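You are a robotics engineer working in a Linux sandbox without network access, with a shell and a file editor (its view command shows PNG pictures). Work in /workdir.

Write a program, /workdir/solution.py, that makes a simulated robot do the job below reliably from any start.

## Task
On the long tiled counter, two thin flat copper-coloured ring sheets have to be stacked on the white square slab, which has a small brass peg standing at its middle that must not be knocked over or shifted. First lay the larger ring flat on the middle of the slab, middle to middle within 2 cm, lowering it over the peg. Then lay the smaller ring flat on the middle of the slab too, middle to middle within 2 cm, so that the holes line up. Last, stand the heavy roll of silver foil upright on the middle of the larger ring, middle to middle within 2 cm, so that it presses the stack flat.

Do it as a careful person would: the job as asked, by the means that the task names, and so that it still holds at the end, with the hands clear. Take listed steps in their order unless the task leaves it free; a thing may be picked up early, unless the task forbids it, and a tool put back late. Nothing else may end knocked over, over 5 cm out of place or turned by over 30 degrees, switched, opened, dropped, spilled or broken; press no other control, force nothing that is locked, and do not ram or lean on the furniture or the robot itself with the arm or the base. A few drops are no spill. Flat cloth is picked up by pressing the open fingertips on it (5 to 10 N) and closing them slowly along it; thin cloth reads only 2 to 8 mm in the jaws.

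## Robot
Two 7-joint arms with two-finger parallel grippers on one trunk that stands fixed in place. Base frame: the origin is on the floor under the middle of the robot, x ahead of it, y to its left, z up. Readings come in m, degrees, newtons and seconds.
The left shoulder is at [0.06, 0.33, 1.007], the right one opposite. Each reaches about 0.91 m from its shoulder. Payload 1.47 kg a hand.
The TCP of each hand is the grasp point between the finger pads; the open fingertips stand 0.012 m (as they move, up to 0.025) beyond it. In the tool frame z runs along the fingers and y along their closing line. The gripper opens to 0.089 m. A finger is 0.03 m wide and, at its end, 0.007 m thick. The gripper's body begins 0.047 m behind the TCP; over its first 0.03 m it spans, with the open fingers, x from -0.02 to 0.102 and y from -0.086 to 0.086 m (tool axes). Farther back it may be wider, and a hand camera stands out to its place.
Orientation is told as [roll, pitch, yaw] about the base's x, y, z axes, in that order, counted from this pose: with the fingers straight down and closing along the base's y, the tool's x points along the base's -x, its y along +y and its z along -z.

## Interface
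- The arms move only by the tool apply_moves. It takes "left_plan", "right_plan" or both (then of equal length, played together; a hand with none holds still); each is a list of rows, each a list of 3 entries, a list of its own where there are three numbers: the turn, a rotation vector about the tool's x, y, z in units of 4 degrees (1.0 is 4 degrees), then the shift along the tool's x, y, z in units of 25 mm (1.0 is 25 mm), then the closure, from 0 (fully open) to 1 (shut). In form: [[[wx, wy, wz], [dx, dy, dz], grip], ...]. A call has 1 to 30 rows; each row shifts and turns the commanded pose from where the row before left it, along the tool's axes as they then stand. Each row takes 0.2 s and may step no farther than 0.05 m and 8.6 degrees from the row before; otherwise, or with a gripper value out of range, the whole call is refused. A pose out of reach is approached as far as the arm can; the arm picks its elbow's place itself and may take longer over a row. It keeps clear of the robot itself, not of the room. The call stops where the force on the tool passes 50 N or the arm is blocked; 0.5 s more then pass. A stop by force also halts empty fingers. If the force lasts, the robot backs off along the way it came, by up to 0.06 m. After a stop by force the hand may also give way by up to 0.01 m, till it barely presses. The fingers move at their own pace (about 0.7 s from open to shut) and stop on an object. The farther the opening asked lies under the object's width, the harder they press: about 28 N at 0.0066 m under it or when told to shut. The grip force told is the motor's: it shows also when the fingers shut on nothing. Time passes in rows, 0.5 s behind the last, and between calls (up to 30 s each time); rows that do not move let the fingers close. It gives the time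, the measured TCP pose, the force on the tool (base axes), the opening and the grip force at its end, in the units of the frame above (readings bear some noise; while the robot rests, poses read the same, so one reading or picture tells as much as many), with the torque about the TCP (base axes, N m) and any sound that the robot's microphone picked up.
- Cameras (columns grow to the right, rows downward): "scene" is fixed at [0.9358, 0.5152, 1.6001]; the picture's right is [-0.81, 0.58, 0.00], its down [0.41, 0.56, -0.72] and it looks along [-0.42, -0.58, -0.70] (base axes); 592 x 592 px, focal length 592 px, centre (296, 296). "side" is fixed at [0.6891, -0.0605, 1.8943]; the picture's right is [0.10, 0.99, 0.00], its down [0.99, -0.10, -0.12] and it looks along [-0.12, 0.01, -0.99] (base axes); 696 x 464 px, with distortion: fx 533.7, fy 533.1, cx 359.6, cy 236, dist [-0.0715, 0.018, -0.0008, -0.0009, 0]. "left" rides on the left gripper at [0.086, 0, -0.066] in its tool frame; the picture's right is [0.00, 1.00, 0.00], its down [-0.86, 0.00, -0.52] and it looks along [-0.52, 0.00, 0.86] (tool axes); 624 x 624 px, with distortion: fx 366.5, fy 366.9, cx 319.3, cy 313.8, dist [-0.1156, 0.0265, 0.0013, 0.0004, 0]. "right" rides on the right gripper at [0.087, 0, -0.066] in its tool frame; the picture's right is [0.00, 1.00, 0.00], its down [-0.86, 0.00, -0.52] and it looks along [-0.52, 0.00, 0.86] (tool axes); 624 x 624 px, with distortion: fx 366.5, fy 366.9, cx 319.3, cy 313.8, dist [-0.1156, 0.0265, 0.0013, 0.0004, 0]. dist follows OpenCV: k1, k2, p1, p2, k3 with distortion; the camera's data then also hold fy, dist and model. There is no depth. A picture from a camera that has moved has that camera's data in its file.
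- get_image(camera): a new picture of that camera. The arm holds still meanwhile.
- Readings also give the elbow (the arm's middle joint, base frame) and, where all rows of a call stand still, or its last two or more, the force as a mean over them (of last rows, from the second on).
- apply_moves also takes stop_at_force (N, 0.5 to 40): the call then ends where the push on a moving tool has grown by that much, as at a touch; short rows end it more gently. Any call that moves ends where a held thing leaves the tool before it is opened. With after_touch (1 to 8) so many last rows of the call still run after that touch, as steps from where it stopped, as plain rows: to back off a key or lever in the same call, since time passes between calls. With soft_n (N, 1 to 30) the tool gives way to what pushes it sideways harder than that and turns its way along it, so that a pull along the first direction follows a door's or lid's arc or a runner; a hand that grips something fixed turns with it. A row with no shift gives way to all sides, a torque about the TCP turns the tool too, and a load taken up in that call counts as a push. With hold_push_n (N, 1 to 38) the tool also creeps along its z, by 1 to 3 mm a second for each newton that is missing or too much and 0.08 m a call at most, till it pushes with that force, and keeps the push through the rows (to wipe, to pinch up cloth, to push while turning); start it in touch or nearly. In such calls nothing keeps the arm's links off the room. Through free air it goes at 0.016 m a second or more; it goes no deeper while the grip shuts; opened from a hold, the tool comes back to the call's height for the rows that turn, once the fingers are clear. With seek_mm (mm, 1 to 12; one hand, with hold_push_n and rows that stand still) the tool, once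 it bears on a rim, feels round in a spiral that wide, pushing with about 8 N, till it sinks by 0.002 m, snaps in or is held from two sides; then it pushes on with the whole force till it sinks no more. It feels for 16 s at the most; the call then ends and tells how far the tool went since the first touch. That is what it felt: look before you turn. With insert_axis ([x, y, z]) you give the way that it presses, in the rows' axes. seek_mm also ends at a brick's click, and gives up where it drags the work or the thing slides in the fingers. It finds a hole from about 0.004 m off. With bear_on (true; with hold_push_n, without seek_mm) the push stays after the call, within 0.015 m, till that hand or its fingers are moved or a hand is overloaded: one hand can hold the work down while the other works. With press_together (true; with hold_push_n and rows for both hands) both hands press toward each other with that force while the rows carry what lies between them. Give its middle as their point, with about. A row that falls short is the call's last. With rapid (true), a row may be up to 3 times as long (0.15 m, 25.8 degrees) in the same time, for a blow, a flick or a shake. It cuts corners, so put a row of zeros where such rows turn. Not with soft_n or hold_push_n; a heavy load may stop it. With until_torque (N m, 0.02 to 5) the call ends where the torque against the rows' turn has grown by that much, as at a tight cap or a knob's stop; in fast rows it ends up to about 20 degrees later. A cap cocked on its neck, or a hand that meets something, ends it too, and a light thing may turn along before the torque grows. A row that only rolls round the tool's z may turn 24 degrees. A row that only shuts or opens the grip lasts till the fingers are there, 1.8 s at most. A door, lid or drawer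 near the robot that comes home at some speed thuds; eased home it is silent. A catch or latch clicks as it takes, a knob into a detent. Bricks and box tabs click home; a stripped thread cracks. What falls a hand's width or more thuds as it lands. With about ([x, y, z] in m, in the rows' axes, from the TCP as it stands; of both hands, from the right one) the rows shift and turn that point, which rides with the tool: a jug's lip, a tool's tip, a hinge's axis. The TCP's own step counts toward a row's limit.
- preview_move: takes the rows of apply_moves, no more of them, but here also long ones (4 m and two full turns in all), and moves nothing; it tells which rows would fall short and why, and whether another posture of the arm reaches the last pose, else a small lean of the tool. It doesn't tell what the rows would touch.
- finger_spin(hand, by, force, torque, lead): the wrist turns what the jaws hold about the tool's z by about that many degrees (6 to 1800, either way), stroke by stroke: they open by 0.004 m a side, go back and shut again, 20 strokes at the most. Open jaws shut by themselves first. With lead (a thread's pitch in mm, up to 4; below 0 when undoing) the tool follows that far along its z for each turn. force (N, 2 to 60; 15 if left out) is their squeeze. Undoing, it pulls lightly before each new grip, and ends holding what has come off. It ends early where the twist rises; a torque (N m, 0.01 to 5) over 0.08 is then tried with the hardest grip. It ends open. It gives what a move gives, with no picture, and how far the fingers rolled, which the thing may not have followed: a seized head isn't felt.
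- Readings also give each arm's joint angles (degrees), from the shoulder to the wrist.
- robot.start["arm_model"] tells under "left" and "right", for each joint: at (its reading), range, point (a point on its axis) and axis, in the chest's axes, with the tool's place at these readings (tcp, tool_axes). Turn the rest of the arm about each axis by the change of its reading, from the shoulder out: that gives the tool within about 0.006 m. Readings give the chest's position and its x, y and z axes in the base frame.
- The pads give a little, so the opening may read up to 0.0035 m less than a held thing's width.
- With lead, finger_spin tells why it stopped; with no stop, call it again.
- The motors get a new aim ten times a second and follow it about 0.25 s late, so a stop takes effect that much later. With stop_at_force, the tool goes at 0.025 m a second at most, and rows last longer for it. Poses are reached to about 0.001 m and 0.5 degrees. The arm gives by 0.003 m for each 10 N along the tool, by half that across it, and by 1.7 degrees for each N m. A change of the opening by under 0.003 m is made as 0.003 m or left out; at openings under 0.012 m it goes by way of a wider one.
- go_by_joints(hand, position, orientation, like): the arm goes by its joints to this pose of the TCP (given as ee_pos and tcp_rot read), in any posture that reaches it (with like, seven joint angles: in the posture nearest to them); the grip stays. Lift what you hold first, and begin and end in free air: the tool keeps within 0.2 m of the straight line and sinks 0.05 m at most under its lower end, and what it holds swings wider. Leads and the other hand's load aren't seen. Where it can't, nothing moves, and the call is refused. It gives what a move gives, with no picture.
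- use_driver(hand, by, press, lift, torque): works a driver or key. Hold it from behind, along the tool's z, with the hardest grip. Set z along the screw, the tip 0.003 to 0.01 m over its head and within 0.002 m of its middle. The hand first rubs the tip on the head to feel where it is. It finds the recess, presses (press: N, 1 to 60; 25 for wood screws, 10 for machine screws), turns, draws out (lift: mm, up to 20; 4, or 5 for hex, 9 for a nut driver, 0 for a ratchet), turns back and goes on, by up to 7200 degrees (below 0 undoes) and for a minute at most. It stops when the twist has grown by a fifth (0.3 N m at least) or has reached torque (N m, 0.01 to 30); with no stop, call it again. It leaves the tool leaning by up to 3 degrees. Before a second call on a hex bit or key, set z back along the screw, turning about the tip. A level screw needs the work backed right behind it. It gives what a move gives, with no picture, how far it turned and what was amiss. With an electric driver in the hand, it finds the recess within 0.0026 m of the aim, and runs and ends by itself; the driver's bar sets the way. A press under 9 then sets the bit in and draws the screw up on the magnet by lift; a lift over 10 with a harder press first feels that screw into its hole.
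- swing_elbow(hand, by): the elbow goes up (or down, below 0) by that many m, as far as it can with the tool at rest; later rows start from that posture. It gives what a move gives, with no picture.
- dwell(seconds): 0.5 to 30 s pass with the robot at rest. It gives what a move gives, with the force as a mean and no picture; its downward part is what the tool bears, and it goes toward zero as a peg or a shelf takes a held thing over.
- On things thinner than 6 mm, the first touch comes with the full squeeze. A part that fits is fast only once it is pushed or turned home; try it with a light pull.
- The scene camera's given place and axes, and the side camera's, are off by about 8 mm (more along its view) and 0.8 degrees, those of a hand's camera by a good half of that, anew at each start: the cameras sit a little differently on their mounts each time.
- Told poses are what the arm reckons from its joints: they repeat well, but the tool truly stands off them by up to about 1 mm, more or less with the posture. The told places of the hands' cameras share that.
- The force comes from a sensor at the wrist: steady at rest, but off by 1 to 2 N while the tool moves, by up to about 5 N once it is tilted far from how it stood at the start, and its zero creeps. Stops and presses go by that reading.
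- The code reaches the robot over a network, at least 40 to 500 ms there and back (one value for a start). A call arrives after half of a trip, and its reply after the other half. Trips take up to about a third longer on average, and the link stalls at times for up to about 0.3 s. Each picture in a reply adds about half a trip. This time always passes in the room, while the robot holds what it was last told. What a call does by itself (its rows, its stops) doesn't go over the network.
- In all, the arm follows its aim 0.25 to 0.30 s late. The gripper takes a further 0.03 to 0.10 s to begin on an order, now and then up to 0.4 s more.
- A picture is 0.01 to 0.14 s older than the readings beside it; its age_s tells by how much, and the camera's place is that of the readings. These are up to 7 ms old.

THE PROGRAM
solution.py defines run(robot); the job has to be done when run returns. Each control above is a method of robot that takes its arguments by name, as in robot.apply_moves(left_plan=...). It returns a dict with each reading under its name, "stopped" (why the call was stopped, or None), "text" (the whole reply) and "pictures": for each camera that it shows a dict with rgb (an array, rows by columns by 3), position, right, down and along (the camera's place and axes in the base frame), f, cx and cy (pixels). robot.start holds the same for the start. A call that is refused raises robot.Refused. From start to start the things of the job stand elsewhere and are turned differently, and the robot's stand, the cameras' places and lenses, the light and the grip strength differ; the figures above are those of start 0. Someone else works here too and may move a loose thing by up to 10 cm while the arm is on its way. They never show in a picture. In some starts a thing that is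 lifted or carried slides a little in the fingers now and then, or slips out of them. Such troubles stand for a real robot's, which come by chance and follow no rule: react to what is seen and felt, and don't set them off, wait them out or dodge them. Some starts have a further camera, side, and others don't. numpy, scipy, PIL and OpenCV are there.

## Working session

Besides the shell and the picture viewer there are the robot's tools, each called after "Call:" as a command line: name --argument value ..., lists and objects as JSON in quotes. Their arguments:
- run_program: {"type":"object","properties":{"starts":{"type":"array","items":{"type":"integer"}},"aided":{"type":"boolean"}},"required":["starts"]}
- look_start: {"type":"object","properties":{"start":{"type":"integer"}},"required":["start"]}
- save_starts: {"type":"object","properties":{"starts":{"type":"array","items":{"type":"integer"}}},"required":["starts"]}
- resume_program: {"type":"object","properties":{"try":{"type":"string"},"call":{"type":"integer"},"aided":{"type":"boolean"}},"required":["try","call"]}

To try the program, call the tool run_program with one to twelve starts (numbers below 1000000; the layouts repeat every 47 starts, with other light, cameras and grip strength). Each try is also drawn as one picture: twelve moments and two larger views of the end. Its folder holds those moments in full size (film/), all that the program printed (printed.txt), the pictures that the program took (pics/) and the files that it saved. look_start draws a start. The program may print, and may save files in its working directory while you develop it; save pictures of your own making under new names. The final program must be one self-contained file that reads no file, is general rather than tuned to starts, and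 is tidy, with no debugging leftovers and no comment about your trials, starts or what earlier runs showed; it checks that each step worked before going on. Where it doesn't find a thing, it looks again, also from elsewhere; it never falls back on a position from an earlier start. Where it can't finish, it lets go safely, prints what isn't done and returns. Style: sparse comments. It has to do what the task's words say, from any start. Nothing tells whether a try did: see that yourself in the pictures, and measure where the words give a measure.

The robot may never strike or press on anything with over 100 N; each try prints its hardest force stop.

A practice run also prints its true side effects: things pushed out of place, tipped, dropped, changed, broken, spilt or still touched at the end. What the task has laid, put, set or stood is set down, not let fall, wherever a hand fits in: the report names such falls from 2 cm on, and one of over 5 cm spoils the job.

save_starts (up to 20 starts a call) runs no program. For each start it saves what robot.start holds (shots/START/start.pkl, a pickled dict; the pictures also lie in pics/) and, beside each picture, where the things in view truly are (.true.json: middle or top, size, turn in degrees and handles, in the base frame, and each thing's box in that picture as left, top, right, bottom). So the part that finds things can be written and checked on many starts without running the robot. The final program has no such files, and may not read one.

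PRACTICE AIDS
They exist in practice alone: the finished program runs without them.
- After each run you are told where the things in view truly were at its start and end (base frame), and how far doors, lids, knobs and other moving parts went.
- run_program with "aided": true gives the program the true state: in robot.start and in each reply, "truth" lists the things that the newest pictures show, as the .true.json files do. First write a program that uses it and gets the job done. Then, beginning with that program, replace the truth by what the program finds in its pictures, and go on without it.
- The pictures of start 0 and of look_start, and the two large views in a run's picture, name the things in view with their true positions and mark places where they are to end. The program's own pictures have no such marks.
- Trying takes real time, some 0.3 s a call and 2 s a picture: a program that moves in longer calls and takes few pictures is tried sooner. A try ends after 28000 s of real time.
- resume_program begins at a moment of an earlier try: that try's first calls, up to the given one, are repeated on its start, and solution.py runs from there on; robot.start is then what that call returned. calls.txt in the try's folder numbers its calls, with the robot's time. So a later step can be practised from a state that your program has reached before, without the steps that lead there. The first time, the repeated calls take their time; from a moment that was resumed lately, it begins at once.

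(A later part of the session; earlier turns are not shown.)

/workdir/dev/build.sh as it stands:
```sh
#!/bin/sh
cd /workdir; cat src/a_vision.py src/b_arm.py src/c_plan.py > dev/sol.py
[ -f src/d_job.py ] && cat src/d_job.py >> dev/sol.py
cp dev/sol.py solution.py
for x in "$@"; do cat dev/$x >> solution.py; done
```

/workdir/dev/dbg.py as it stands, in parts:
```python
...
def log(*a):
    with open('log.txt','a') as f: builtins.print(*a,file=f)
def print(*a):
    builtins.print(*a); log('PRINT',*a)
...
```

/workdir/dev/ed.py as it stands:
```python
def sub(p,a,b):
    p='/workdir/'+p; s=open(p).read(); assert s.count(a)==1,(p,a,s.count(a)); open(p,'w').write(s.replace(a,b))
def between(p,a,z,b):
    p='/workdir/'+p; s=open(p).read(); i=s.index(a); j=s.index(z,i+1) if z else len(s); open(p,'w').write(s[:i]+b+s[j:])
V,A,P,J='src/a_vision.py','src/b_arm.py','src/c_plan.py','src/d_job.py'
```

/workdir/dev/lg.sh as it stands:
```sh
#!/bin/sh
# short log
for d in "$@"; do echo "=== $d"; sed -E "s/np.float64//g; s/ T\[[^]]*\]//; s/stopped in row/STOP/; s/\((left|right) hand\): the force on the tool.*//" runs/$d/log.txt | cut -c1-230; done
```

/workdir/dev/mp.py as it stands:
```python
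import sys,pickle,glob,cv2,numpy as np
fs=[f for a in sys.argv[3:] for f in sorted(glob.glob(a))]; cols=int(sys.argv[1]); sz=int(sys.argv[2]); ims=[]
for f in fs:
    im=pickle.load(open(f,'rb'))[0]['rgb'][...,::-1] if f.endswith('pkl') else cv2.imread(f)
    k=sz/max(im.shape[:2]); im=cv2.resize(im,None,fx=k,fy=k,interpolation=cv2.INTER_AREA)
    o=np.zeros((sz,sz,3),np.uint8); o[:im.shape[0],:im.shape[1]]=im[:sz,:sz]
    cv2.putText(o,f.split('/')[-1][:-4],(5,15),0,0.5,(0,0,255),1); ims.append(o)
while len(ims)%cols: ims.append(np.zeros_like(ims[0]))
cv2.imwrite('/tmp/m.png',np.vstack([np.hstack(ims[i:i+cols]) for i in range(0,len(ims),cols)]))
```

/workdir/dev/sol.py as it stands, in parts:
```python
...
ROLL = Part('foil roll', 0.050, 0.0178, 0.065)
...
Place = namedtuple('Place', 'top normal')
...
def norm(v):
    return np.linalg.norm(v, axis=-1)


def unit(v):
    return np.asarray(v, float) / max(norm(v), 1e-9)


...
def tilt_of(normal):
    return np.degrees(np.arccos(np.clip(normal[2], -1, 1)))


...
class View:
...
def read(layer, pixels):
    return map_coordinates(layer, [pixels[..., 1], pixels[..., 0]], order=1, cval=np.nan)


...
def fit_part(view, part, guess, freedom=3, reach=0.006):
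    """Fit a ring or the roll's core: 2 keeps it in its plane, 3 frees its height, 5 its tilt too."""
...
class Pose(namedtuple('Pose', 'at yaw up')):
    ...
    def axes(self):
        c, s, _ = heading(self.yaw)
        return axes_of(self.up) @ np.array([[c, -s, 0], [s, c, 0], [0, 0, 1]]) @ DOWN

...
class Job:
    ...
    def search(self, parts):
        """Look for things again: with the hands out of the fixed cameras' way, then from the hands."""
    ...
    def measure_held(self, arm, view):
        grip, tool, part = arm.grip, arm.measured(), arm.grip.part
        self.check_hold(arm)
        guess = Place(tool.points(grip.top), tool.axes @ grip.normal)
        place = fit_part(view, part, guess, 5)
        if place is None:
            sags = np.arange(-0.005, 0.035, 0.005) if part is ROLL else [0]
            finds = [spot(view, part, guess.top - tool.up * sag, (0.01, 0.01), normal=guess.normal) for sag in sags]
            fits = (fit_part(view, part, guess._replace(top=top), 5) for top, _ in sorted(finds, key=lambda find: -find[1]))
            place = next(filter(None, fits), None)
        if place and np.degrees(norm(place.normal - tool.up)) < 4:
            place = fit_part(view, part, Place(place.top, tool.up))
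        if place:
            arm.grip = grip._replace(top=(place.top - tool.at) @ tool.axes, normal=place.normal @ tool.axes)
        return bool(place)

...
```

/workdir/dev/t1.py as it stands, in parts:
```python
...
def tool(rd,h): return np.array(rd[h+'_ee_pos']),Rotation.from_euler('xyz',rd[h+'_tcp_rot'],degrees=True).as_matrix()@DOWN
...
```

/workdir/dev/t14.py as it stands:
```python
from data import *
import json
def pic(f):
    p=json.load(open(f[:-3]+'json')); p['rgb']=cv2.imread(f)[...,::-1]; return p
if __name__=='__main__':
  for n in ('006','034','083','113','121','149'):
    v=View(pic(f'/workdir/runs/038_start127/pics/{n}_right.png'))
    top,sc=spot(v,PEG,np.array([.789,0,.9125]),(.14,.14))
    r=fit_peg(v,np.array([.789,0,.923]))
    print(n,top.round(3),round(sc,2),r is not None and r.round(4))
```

```bash
cd /workdir; sh dev/lg.sh 044_start125 | tail -32 | cut -c1-200; sh dev/lg.sh 044_start130 | sed -n 18,42p | cut -c1-200
```

```text
measure foil roll ([581.0, -121.4, 954.1], (0.0), 'err [1.0, 0.6, -0.4]')
   #89 t160.9 l n1 g p[557.8, -99.4, 984.8] r[0.3, 0.3, -130.9] F[0.0, -0.1, 0.3] w0.0568 0.1 j30,42 
   #90 t161.8 l n1 g p[557.4, -100.9, 985.8] r[0.3, 0.3, -130.9] F[-0.2, -0.1, 0.3] w0.0568 0.2 j30,42 
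   #91 t164.8 l n12 g6 p[557.3, -99.2, 940.8] r[0.3, 0.3, -130.9] F[-0.2, 0.0, 0.3] w0.0568 0.0 j29,42 
   #92 t167.2 l n6 g p[557.3, -100.9, 941.1] r[0.2, 0.1, -131.0] F[0.4, -3.8, 1.7] w0.0357 27.5 j29,42 
   #93 t168.1 l n1 g p[557.1, -100.3, 940.9] r[0.2, 0.0, -131.1] F[-1.5, -1.3, 3.1] w0.0351 26.7 j29,42 
   #94 t170.3 l n4 g p[558.1, -99.8, 982.9] r[0.0, 0.2, -130.9] F[-0.2, 0.1, -9.0] w0.0351 26.7 j31,42 
   #95 t174.0 l n7 g5 p[581.3, -34.3, 982.6] r[0.1, 0.0, -122.6] F[-0.2, 0.0, -8.9] w0.0351 27.4 j24,35 
   #96 pic 16 left {'foil ': ([0.607, -0.05, 0.964], 0)}
held [1.9, 29.6, -14.2] [-0. -0. -1.] err [0.3, 1.4, 0.4]
   #97 t177.8 l n7 g5 p[605.2, 32.7, 982.3] r[-0.3, 0.0, -113.9] F[-0.1, -0.1, -9.1] w0.0351 27.2 j19,31 
   #98 pic 17 left {'foil ': ([0.632, 0.021, 0.963], 0)}
held [5.7, 28.0, -16.7] [-0.07  0.01 -1.  ] err [1.2, 5.5, 3.3]
   #99 t182.2 l n8 g5 p[632.4, 109.8, 982.8] r[-0.2, 0.0, -104.5] F[-0.1, 0.2, -8.9] w0.0351 26.6 j13,29 
   #100 t183.3 l n2 g p[632.3, 109.2, 998.1] r[-0.2, 0.0, -104.5] F[-0.2, -0.1, -9.1] w0.0351 26.5 j13,29 
   #101 pic 18 left {'foil ': ([0.661, 0.102, 0.979], 0)}
held [6.1, 28.0, -16.3] [-0.08  0.   -1.  ] err [0.0, 6.1, 2.8]
peg True [681.6, 170.4, 922.1] err [1.6, 0.4, -0.4]
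   #102 t185.3 l n1 g p[635.1, 101.0, 994.4] r[0.2, -4.2, -104.5] F[-0.2, 0.0, -9.0] w0.0351 26.9 j12,30 
   #103 t187.3 l n7 g p[652.5, 171.4, 994.9] r[0.2, -4.3, -104.5] F[-0.2, -0.1, -8.8] w0.0351 26.6 j4,29 
   #104 t188.9 l n1 g p[653.1, 170.9, 995.7] r[0.2, -4.3, -104.5] F[-0.2, 0.0, -8.9] w0.0351 27.1 j4,29 
   #105 t192.6 l n18 g7 p[653.6, 170.3, 961.2] r[0.7, -3.8, -104.5] F[0.6, 0.0, -6.2] w0.0351 26.6 j4,29 STOP 16 
   #106 pic 19 left {'foil ': ([0.682, 0.162, 0.943], 3)}
held [5.7, 27.7, -16.7] [-0.09  0.   -1.  ] err [-0.1, 8.0, 2.3]
lower True 4.8 lean 4
   #107 t195.8 l n6 g p[653.3, 170.5, 960.7] r[0.4, -4.4, -104.5] F[-0.2, 0.1, 0.3] w0.0641 0.1 j4,29 
   #108 t198.0 l n8 g p[654.4, 174.2, 1004.5] r[0.4, -4.4, -104.5] F[0.0, 0.1, 0.4] w0.0641 0.1 j4,29 
   #109 t199.1 l n2 g p[673.0, 153.9, 1055.5] r[3.0, 0.1, -104.2] F[0.2, 0.0, -0.5] w0.0887 0.0 j10,34 
   #110 pic 20 left {'foil ': ([0.682, 0.163, 0.94], 0)}
STACKED foil roll [1.4, -7.3, 50.0]
   #111 t202.3 l n12 g p[360.1, 495.3, 1169.0] r[0.1, -0.1, -104.4] F[-0.2, 0.0, 0.1] w0.0887 0.1 j-14,-23 
PRINT Both rings and the roll are stacked over the peg.
   #11 t28.7 r n1 g p[645.1, 37.6, 927.6] r[0.1, -0.3, 106.5] F[-0.2, 0.1, 0.1] w0.0415 0.1 j49,59 
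   #12 t31.4 r n9 g3 p[644.2, 38.2, 914.0] r[0.0, -0.2, 106.6] F[-0.2, 0.3, 0.3] w0.0415 0.0 j51,60 STOP 9 
   #13 t32.5 r n1 g p[644.3, 38.1, 913.9] r[0.0, -0.2, 106.6] F[0.1, 0.2, 1.8] w0.0415 0.1 j51,60 
   #14 t34.0 r n1 g p[643.9, 37.9, 915.1] r[0.0, -0.1, 106.6] F[-1.3, -0.4, 4.8] w0.0276 28.1 j52,60 
   #15 t35.4 r n2 g p[643.9, 38.1, 933.4] r[0.1, -0.2, 106.6] F[-0.4, 0.0, -0.9] w0.0276 27.5 j49,60 
   #16 t40.5 r n10 g5 p[679.2, -54.0, 932.9] r[0.0, 0.2, 92.1] F[-0.2, 0.2, -0.9] w0.0276 27.7 j46,56 
   #17 t41.8 r n2 g p[679.5, -54.3, 953.6] r[-0.1, 0.2, 92.1] F[-0.1, 0.2, -0.9] w0.0276 28.2 j44,56 
   #18 pic 3 right {'large': ([0.715, -0.05, 0.93], 0)}
held [-3.3, -36.1, 22.0] [ 0. -0. -1.] err [0.5, 0.2, 0.2]
peg True [730.0, -123.7, 923.4] err [0.0, 0.3, 0.9]
   #19 t43.5 r n1 g p[682.4, -56.4, 954.3] r[-0.1, 0.2, 92.2] F[-0.2, -0.1, -1.1] w0.0276 27.8 j43,57 
   #20 t45.5 r n6 g p[686.0, -129.4, 953.5] r[0.2, -0.1, 92.1] F[-0.1, -0.9, -0.1] w0.0127 0.1 j45,51 STOP 6 (right hand): the held thing left the tool; the commanded pose is now the measured one
PRINT large ring: it slipped out of the fingers
   #21 t46.9 r n3 g p[686.1, -129.2, 967.8] r[0.2, -0.1, 92.2] F[-0.2, 0.0, -0.2] w0.0127 0.0 j44,51 
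   #22 t48.4 r n3 g p[685.9, -130.0, 1014.5] r[0.3, -0.1, 92.1] F[0.0, -0.2, -0.2] w0.0127 0.0 j38,52 
STEP large ring None 0.1s
   #23 t52.2 r n14 g p[697.1, -132.7, 1013.8] r[-0.5, 2.8, -162.5] F[-0.2, 0.0, 0.2] w0.0888 0.1 j35,46 
   #24 pic 4 right {'large': ([0.721, -0.12, 0.903], 0)}
STACKED large ring [-10.9, 2.9, -18.0]
STEP small ring ('Drag', 'right', [863.6, -363.5, 918.2], -184, 25, [720.4, -355.5, 918.2]) 0.1s
   #25 t55.3 r n7 g p[799.4, -384.1, 1006.6] r[-0.1, 17.8, 175.7] F[-0.1, -0.4, -0.2] w0.0888 0.2 j14,51 
   #26 pic 5 right 
measure small ring ([851.5, -379.9, 893.4], (0.0), 'err [-2.5, 0.1, 0.9]')
STEP small ring ('Drag', 'right', [856.7, -355.7, 918.2], -184, 25, [720.1, -355.8, 918.2]) 0.1s
   #27 t57.1 r n1 g p[792.4, -376.7, 1007.2] r[-0.1, 17.8, 176.2] F[-0.1, -0.2, -0.2] w0.0415 0.0 j17,48 
```

```bash
cd /workdir/dev; cat > st6.py <<'E'
import glob,re,numpy as np
rows=[]
for d in sorted(glob.glob('/workdir/runs/02[0-9]*')+glob.glob('/workdir/runs/03[0-4]*')+glob.glob('/workdir/runs/04*')):
    try: L=open(d+'/log.txt').read().splitlines()
    except OSError: continue
    seen={}; rot=None; n=0
    for l in L:
        m=re.match(r'\s+#\d+ pic (\d+) (\w+) (.*)',l)
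        if m:
            pic=m[1]
            if m[3].strip(): seen.update(eval(m[3]))
        m=re.search(r' r(\[[^\]]*\])',l)
        if m and l.lstrip().startswith('#'): rot=eval(m[1])
        if l.startswith('STACKED'): n+=1
        m=re.match(r'held (\[.*?\]) \[(.*?)\] err (\[.*\])',l)
        if m and len(seen)>=5:
            nn=np.array(m[2].split(),float); key=['large','small','foil '][min(n,2)]
            rows.append((key,d[-12:],pic,round(float(np.hypot(*rot[:2])),1),seen[key][1],round(float(np.degrees(np.hypot(*nn[:2]))),1),nn[:2].tolist(),eval(m[1]),eval(m[3])))
for key in('foil ','large','small'):
    R=[r for r in rows if r[0]==key]; print(key,len(R),'measured tilted',sum(r[5]>1 for r in R),'truly differs>2',sum(abs(r[3]-r[4])>2 for r in R))
    if key=='foil ':
        for r in R:
            if r[5]>1 or abs(r[3]-r[4])>2.5: print('  ',*r[1:])
E
python3 st6.py | cut -c1-130 | tail -70
```

```text
foil  429 measured tilted 7 truly differs>2 1
   s/023_start5 22 0.3 4 5.1 [-0.04, 0.08] [4.1, 29.9, 7.4] [0.2, 5.7, 4.4]
   /034_start98 16 0.4 0 4.1 [-0.07, -0.01] [0.7, 27.5, 29.4] [-0.3, -0.4, 1.2]
   044_start120 17 0.4 1 4.6 [-0.08, 0.01] [5.8, 31.0, -15.3] [-0.6, 5.2, 3.8]
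   044_start125 17 0.3 0 4.1 [-0.07, 0.01] [5.7, 28.0, -16.7] [1.2, 5.5, 3.3]
   044_start125 18 0.2 0 4.6 [-0.08, 0.0] [6.1, 28.0, -16.3] [0.0, 6.1, 2.8]
   044_start125 19 3.9 3 5.2 [-0.09, 0.0] [5.7, 27.7, -16.7] [-0.1, 8.0, 2.3]
   044_start130 16 0.4 0 4.5 [-0.06, 0.05] [8.0, 23.8, 29.1] [-2.5, 3.1, 5.7]
large 122 measured tilted 0 truly differs>2 0
small 117 measured tilted 2 truly differs>2 4
```

```bash
cd /workdir/dev; python3 - <<'E'
from ed import *
sub(J,'''        if place and np.degrees(norm(place.normal - tool.up)) < 4:''','''        if place and np.degrees(norm(place.normal - tool.up)) < (9 if part is ROLL else 4):''')
E
cd ..; P=runs/038_start131/pics; Q=runs/038_start120/pics; ls $Q/*.png | tail -16 | tr '\n' ' '; python3 dev/mp.py 4 460 $P/090_left.png $P/095_left.png $P/098_left.png $P/107_left.png $(ls $Q/*.png | tail -12 | head -8)
```

```text
runs/038_start120/pics/164_right.png runs/038_start120/pics/167_right.png runs/038_start120/pics/177_right.png runs/038_start120/pics/180_right.png runs/038_start120/pics/189_right.png runs/038_start120/pics/192_right.png runs/038_start120/pics/195_right.png runs/038_start120/pics/200_right.png runs/038_start120/pics/204_right.png runs/038_start120/pics/207_right.png runs/038_start120/pics/217_right.png runs/038_start120/pics/221_right.png runs/038_start120/pics/229_right.png runs/038_start120/pics/232_right.png runs/038_start120/pics/235_right.png runs/038_start120/pics/245_right.png 
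```

View /tmp/m.png

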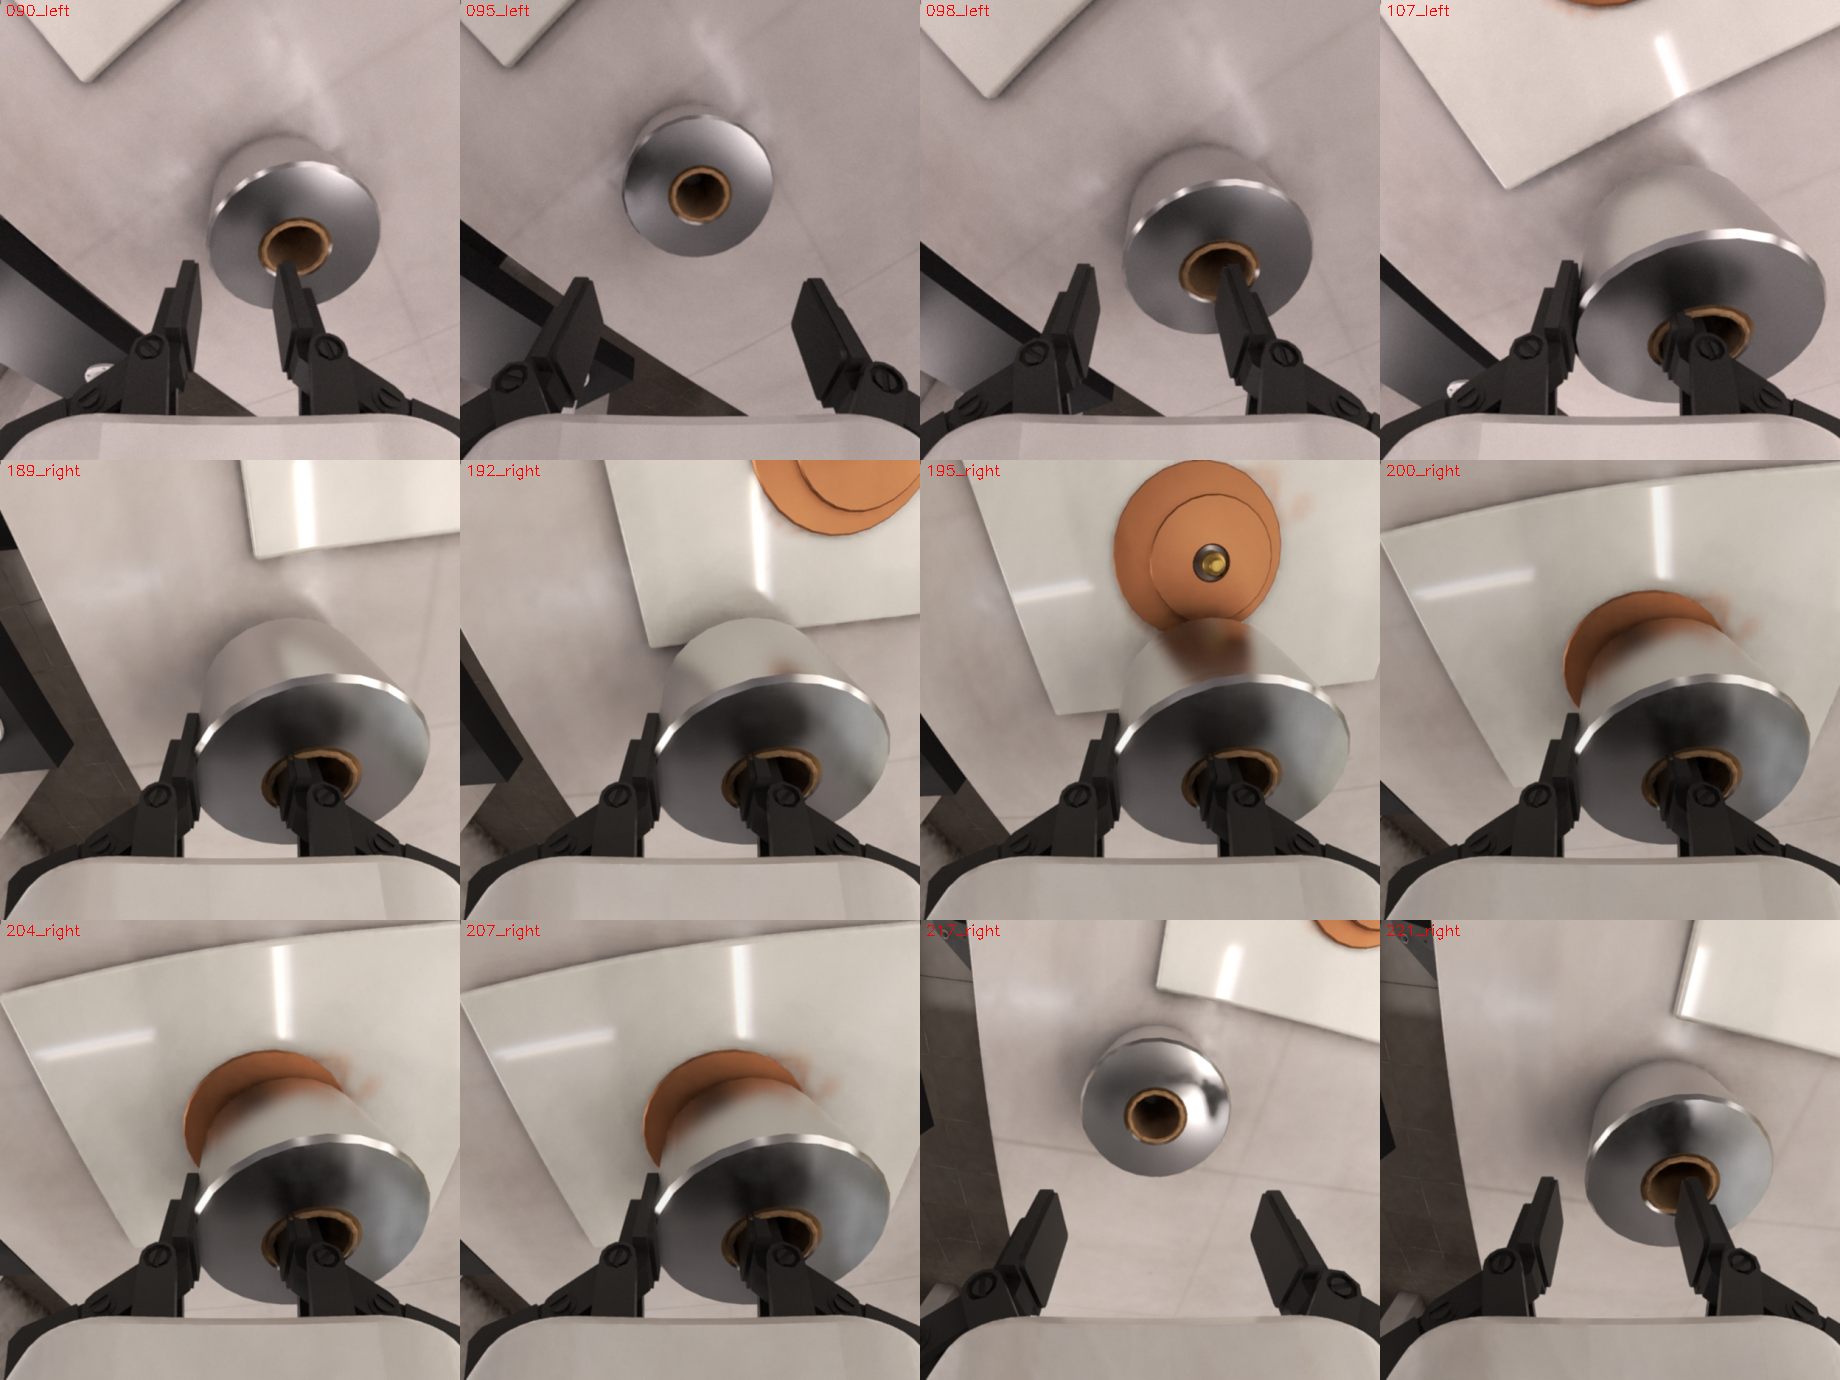

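```bash
cd /workdir/dev; cat >> st6.py <<'E'
for key in('foil ','large','small'):
    e=np.array([r[8] for r in rows if r[0]==key and r[5]<1]); h=np.hypot(e[:,0],e[:,1]); print(key,'xy err',np.percentile(h,[50,90,99,100]).round(1),'z',np.percentile(e[:,2],[0,5,50,95,100]).round(1))
    if key=='foil ':
        for r in rows:
            if r[0]==key and r[5]<1 and np.hypot(*r[8][:2])>3.8: print('  ',*r[1:])
E
python3 st6.py | cut -c1-130 | tail -n +11; sh build.sh; cat > /tmp/x.py <<'E'
import sys; sys.path.insert(0,'/workdir/dev')
from t14 import *
for n in ('189','192','195','200'):
    v=View(pic(f'/workdir/runs/038_start120/pics/{n}_right.png'))
    up=unit(v.axes@np.array([0,0.52,-0.855])); x=unit(v.axes@np.array([0,-0.855,-0.52])); y=v.axes[:,0]
    tcp=v.position-x*0.087-up*0.066
    g=Place(tcp+y*0.03+up*0.013,up)
    for fr in (5,3):
        r=fit_part(v,ROLL,g,fr); print(n,fr,r and (np.round([(r.top-tcp)@a*1000 for a in(x,y,-up)],1),np.degrees(norm(r.normal-up)).round(1)),'hand tilt',tilt_of(up).round(1))
E
python3 /tmp/x.py
```

```text
foil  xy err [ 1.6  3.9  9.  10.8] z [-3.  -0.4  1.2  2.7 44.2]
   s/020_start0 26 7.8 7 0.0 [-0.0, -0.0] [-3.0, 33.0, -13.6] [-4.2, -1.3, -0.0]
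   s/020_start0 27 10.9 10 0.0 [-0.0, -0.0] [-2.8, 33.2, -13.3] [-5.3, 0.1, -0.2]
   /020_start10 34 0.9 1 0.0 [0.0, 0.0] [-2.3, 30.6, -8.1] [-1.5, -3.6, -0.7]
   /020_start10 42 0.7 1 0.0 [0.0, -0.0] [-2.4, 30.5, -10.0] [-0.7, -4.0, -0.2]
   /020_start16 19 6.7 7 0.0 [-0.0, -0.0] [-1.3, 31.8, -12.6] [-4.0, 1.2, 0.8]
   /020_start16 20 8.8 9 0.0 [0.0, 0.0] [-1.2, 32.1, -12.7] [-4.4, 1.8, 0.6]
   /020_start33 18 10.3 10 0.0 [-0.0, -0.0] [-0.9, 29.1, -9.6] [-5.0, -3.3, -0.8]
   /020_start33 19 15.8 16 0.0 [0.0, -0.0] [-1.8, 29.1, -9.9] [-7.9, -5.1, -2.2]
   /021_start28 24 6.9 7 0.0 [0.0, -0.0] [-0.0, 28.9, -9.6] [-3.7, 3.2, -2.1]
   /021_start28 25 8.9 9 0.0 [0.0, 0.0] [-0.3, 29.0, -9.3] [-4.5, 3.5, -1.9]
   /023_start14 91 4.8 5 0.0 [0.0, 0.0] [0.7, -30.0, -11.7] [-0.3, -4.0, 2.1]
   /023_start14 94 6.7 7 0.0 [-0.0, -0.0] [1.8, 26.5, -11.6] [2.6, -6.4, 2.0]
   /023_start14 95 6.5 7 0.0 [0.0, 0.0] [1.4, 27.1, -11.6] [2.4, -4.4, 1.7]
   /023_start14 96 6.4 7 0.0 [-0.0, -0.0] [1.8, 26.8, -11.3] [2.2, -4.0, 1.1]
   /023_start14 105 1.6 1 0.0 [-0.0, -0.0] [4.4, 28.6, -13.1] [-1.5, 3.7, 2.0]
   /023_start19 16 0.4 0 0.0 [0.0, -0.0] [4.7, 30.0, -15.8] [-1.1, 5.5, 4.8]
   /023_start19 17 0.4 0 0.0 [0.0, 0.0] [4.2, 30.2, -16.0] [-0.7, 4.4, 4.8]
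   /023_start19 18 0.2 0 0.0 [-0.0, 0.0] [4.4, 29.9, -15.8] [-0.8, 5.0, 4.3]
   s/029_start0 22 7.1 6 0.0 [-0.0, 0.0] [1.9, 30.9, -11.7] [-3.2, 4.0, 2.6]
   s/029_start0 23 10.8 10 0.0 [0.0, 0.0] [1.9, 30.8, -11.8] [-5.8, 5.0, 1.5]
   s/029_start0 24 11.8 11 0.0 [-0.0, -0.0] [1.9, 30.8, -12.2] [-5.9, 5.5, 1.8]
   /029_start16 18 6.0 6 0.0 [0.0, 0.0] [1.1, 31.0, -14.8] [-3.4, 3.3, 1.9]
   /029_start16 19 8.8 9 0.0 [-0.0, -0.0] [1.0, 31.0, -14.9] [-4.8, 3.1, 1.7]
   /029_start16 20 9.7 10 0.0 [0.0, 0.0] [1.0, 31.8, -15.9] [-5.4, 3.5, 1.3]
   /029_start33 16 12.0 12 0.0 [-0.0, 0.0] [0.2, 28.5, -12.3] [-6.2, -2.3, 0.0]
   /029_start33 17 16.9 17 0.0 [0.0, 0.0] [-0.4, 28.7, -12.1] [-8.8, -4.0, -0.8]
   /030_start32 12 0.2 0 0.0 [0.0, 0.0] [-4.2, 33.9, 33.8] [1.3, -5.2, -3.0]
   /031_start46 21 7.0 6 0.0 [-0.0, -0.0] [2.0, 30.3, -13.0] [-4.0, 3.3, -0.0]
   /032_start80 17 6.1 6 0.0 [0.0, 0.0] [1.2, 29.4, -13.3] [-3.9, 0.6, 0.5]
   /032_start80 18 12.1 12 0.0 [-0.0, 0.0] [1.2, 29.3, -12.6] [-6.4, -0.8, 0.7]
   /032_start80 19 16.9 17 0.0 [-0.0, -0.0] [1.2, 29.5, -12.5] [-8.7, -1.3, -1.2]
   /032_start93 20 6.9 6 0.0 [0.0, -0.0] [1.4, 30.8, -8.1] [-4.3, 2.9, 1.7]
   /033_start47 22 8.9 9 0.0 [-0.0, -0.0] [-0.4, 31.1, -14.1] [-4.9, 0.9, 0.2]
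   /033_start47 23 12.0 12 0.0 [-0.0, -0.0] [-0.1, 31.0, -14.2] [-6.2, 1.1, -0.3]
   /033_start63 18 5.7 6 0.0 [0.0, -0.0] [0.8, 30.9, -13.7] [-3.4, 2.1, 1.5]
   /033_start63 19 9.1 9 0.0 [0.0, 0.0] [0.8, 31.1, -13.7] [-5.1, 2.9, 0.8]
   /033_start63 20 10.0 10 0.0 [-0.0, 0.0] [1.3, 30.9, -14.9] [-6.2, 4.3, 2.2]
   /033_start65 19 0.4 0 0.0 [-0.0, -0.0] [0.0, 32.0, -13.0] [2.8, -8.6, 44.2]
   /033_start75 27 10.2 9 0.0 [-0.0, -0.0] [0.3, 29.5, -3.0] [-4.6, 1.8, 0.4]
   /033_start80 16 12.4 12 0.0 [0.0, 0.0] [0.6, 29.4, -13.2] [-6.9, -0.6, -0.1]
   /033_start80 17 18.8 18 0.0 [0.0, 0.0] [1.0, 29.4, -12.8] [-9.6, -1.8, -1.3]
   044_start127 18 5.9 5 0.0 [0.0, -0.0] [0.2, 29.0, -14.5] [-3.7, -1.6, 0.9]
   044_start127 19 11.8 11 0.0 [0.0, 0.0] [-0.4, 28.7, -14.2] [-6.5, -3.5, 0.5]
   044_start127 20 17.9 17 0.0 [0.0, -0.0] [0.3, 28.9, -14.3] [-9.6, -4.9, -0.7]
large xy err [0.9 2.1 3.1 3.8] z [-2.6 -1.   0.2  1.   1.5]
small xy err [1.2 2.5 3.2 3.5] z [-3.8 -0.6  0.5  1.4  1.8]
189 5 None hand tilt 0.2
189 3 None hand tilt 0.2
192 5 None hand tilt 0.4
192 3 None hand tilt 0.4
195 5 None hand tilt 0.4
195 3 None hand tilt 0.4
200 5 None hand tilt 4.3
200 3 None hand tilt 4.3
```

```bash
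cd /workdir; wc -l src/*.py solution.py; grep -n "def measure_held" -A 60 src/d_job.py
```

```text
   352 src/a_vision.py
   177 src/b_arm.py
   377 src/c_plan.py
   496 src/d_job.py
  1402 solution.py
  2804 total
299:    def measure_held(self, arm, view):
300-        grip, tool, part = arm.grip, arm.measured(), arm.grip.part
301-        self.check_hold(arm)
302-        guess = Place(tool.points(grip.top), tool.axes @ grip.normal)
303-        place = fit_part(view, part, guess, 5)
304-        if place is None:
305-            sags = np.arange(-0.005, 0.035, 0.005) if part is ROLL else [0]
306-            finds = [spot(view, part, guess.top - tool.up * sag, (0.01, 0.01), normal=guess.normal) for sag in sags]
307-            fits = (fit_part(view, part, guess._replace(top=top), 5) for top, _ in sorted(finds, key=lambda find: -find[1]))
308-            place = next(filter(None, fits), None)
309-        if place and np.degrees(norm(place.normal - tool.up)) < (9 if part is ROLL else 4):
310-            place = fit_part(view, part, Place(place.top, tool.up))
311-        if place:
312-            arm.grip = grip._replace(top=(place.top - tool.at) @ tool.axes, normal=place.normal @ tool.axes)
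313-        return bool(place)
314-
315-    def check_seat(self, arm):
316-        view = arm.look()
317-        if not self.measure_held(arm, view):
318-            raise Trouble('cannot see how it lies in the fingers')
319-        if arm.grip.part is ROLL and arm.grip.top[2] > 0.004:
320-            raise Trouble('it has sagged in the fingers')
321-        return view
322-
323-    def carry(self, arm, route, watchful=True):
324-        """Carry gently; the roll can sag in the fingers unfelt, so it is looked at on the way."""
325-        if not route:
326-            raise Trouble('there is no clear way')
327-        way = [pose for a, b in zip([arm.pose] + route, route) for pose in a.toward(b, 0.012, 4)]
328-        stalls = 0
329-        while way:
330-            leg = way[:6] if watchful and arm.grip.part is ROLL and len(way) > 7 else way
331-            poses = [self.bench.low(pose, arm.grip) for pose in [arm.pose] + leg]
332-            jolted = arm.move(*poses, step=0.015, guard=5)
333-            self.check_hold(arm)
334-            passed = np.argmin([arm.pose.distance(pose) for pose in poses]) if jolted else len(leg)
335-            way, stalls = way[passed:], stalls + 1 if jolted and passed < 2 else 0
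336-            if stalls > 2:
337-                raise Trouble('something is in its way')
338-            if way and watchful:
339-                self.check_seat(arm)
340-
341-    def lower(self, arm, floor):
342-        """Go down to a touch; tell whether it came where the floor is."""
343-        def height():
344-            return arm.pose.points(loaded_points(arm.grip))[:, 2].min() - floor
345-
346-        heavy = arm.grip.part is ROLL
347-        for _ in range(3 if heavy else 1):
348-            touched = arm.shift(-UP * (height() + 0.012), step=0.003 if heavy else 0.002, guard=7 if heavy else 3)
349-            if heavy and height() > 0.004:
350-                self.measure_held(arm, arm.look())
351-            if height() < 0.006:
352-                return touched
353-            arm.shift(UP * 0.002)
354-        return False
355-
356-    def release(self, arm):
357-        part, lean, arm.grip = arm.grip.part, tilt_of(arm.pose.up), None
358-        arm.opening = arm.width - 0.003
359-        if part is ROLL:
```

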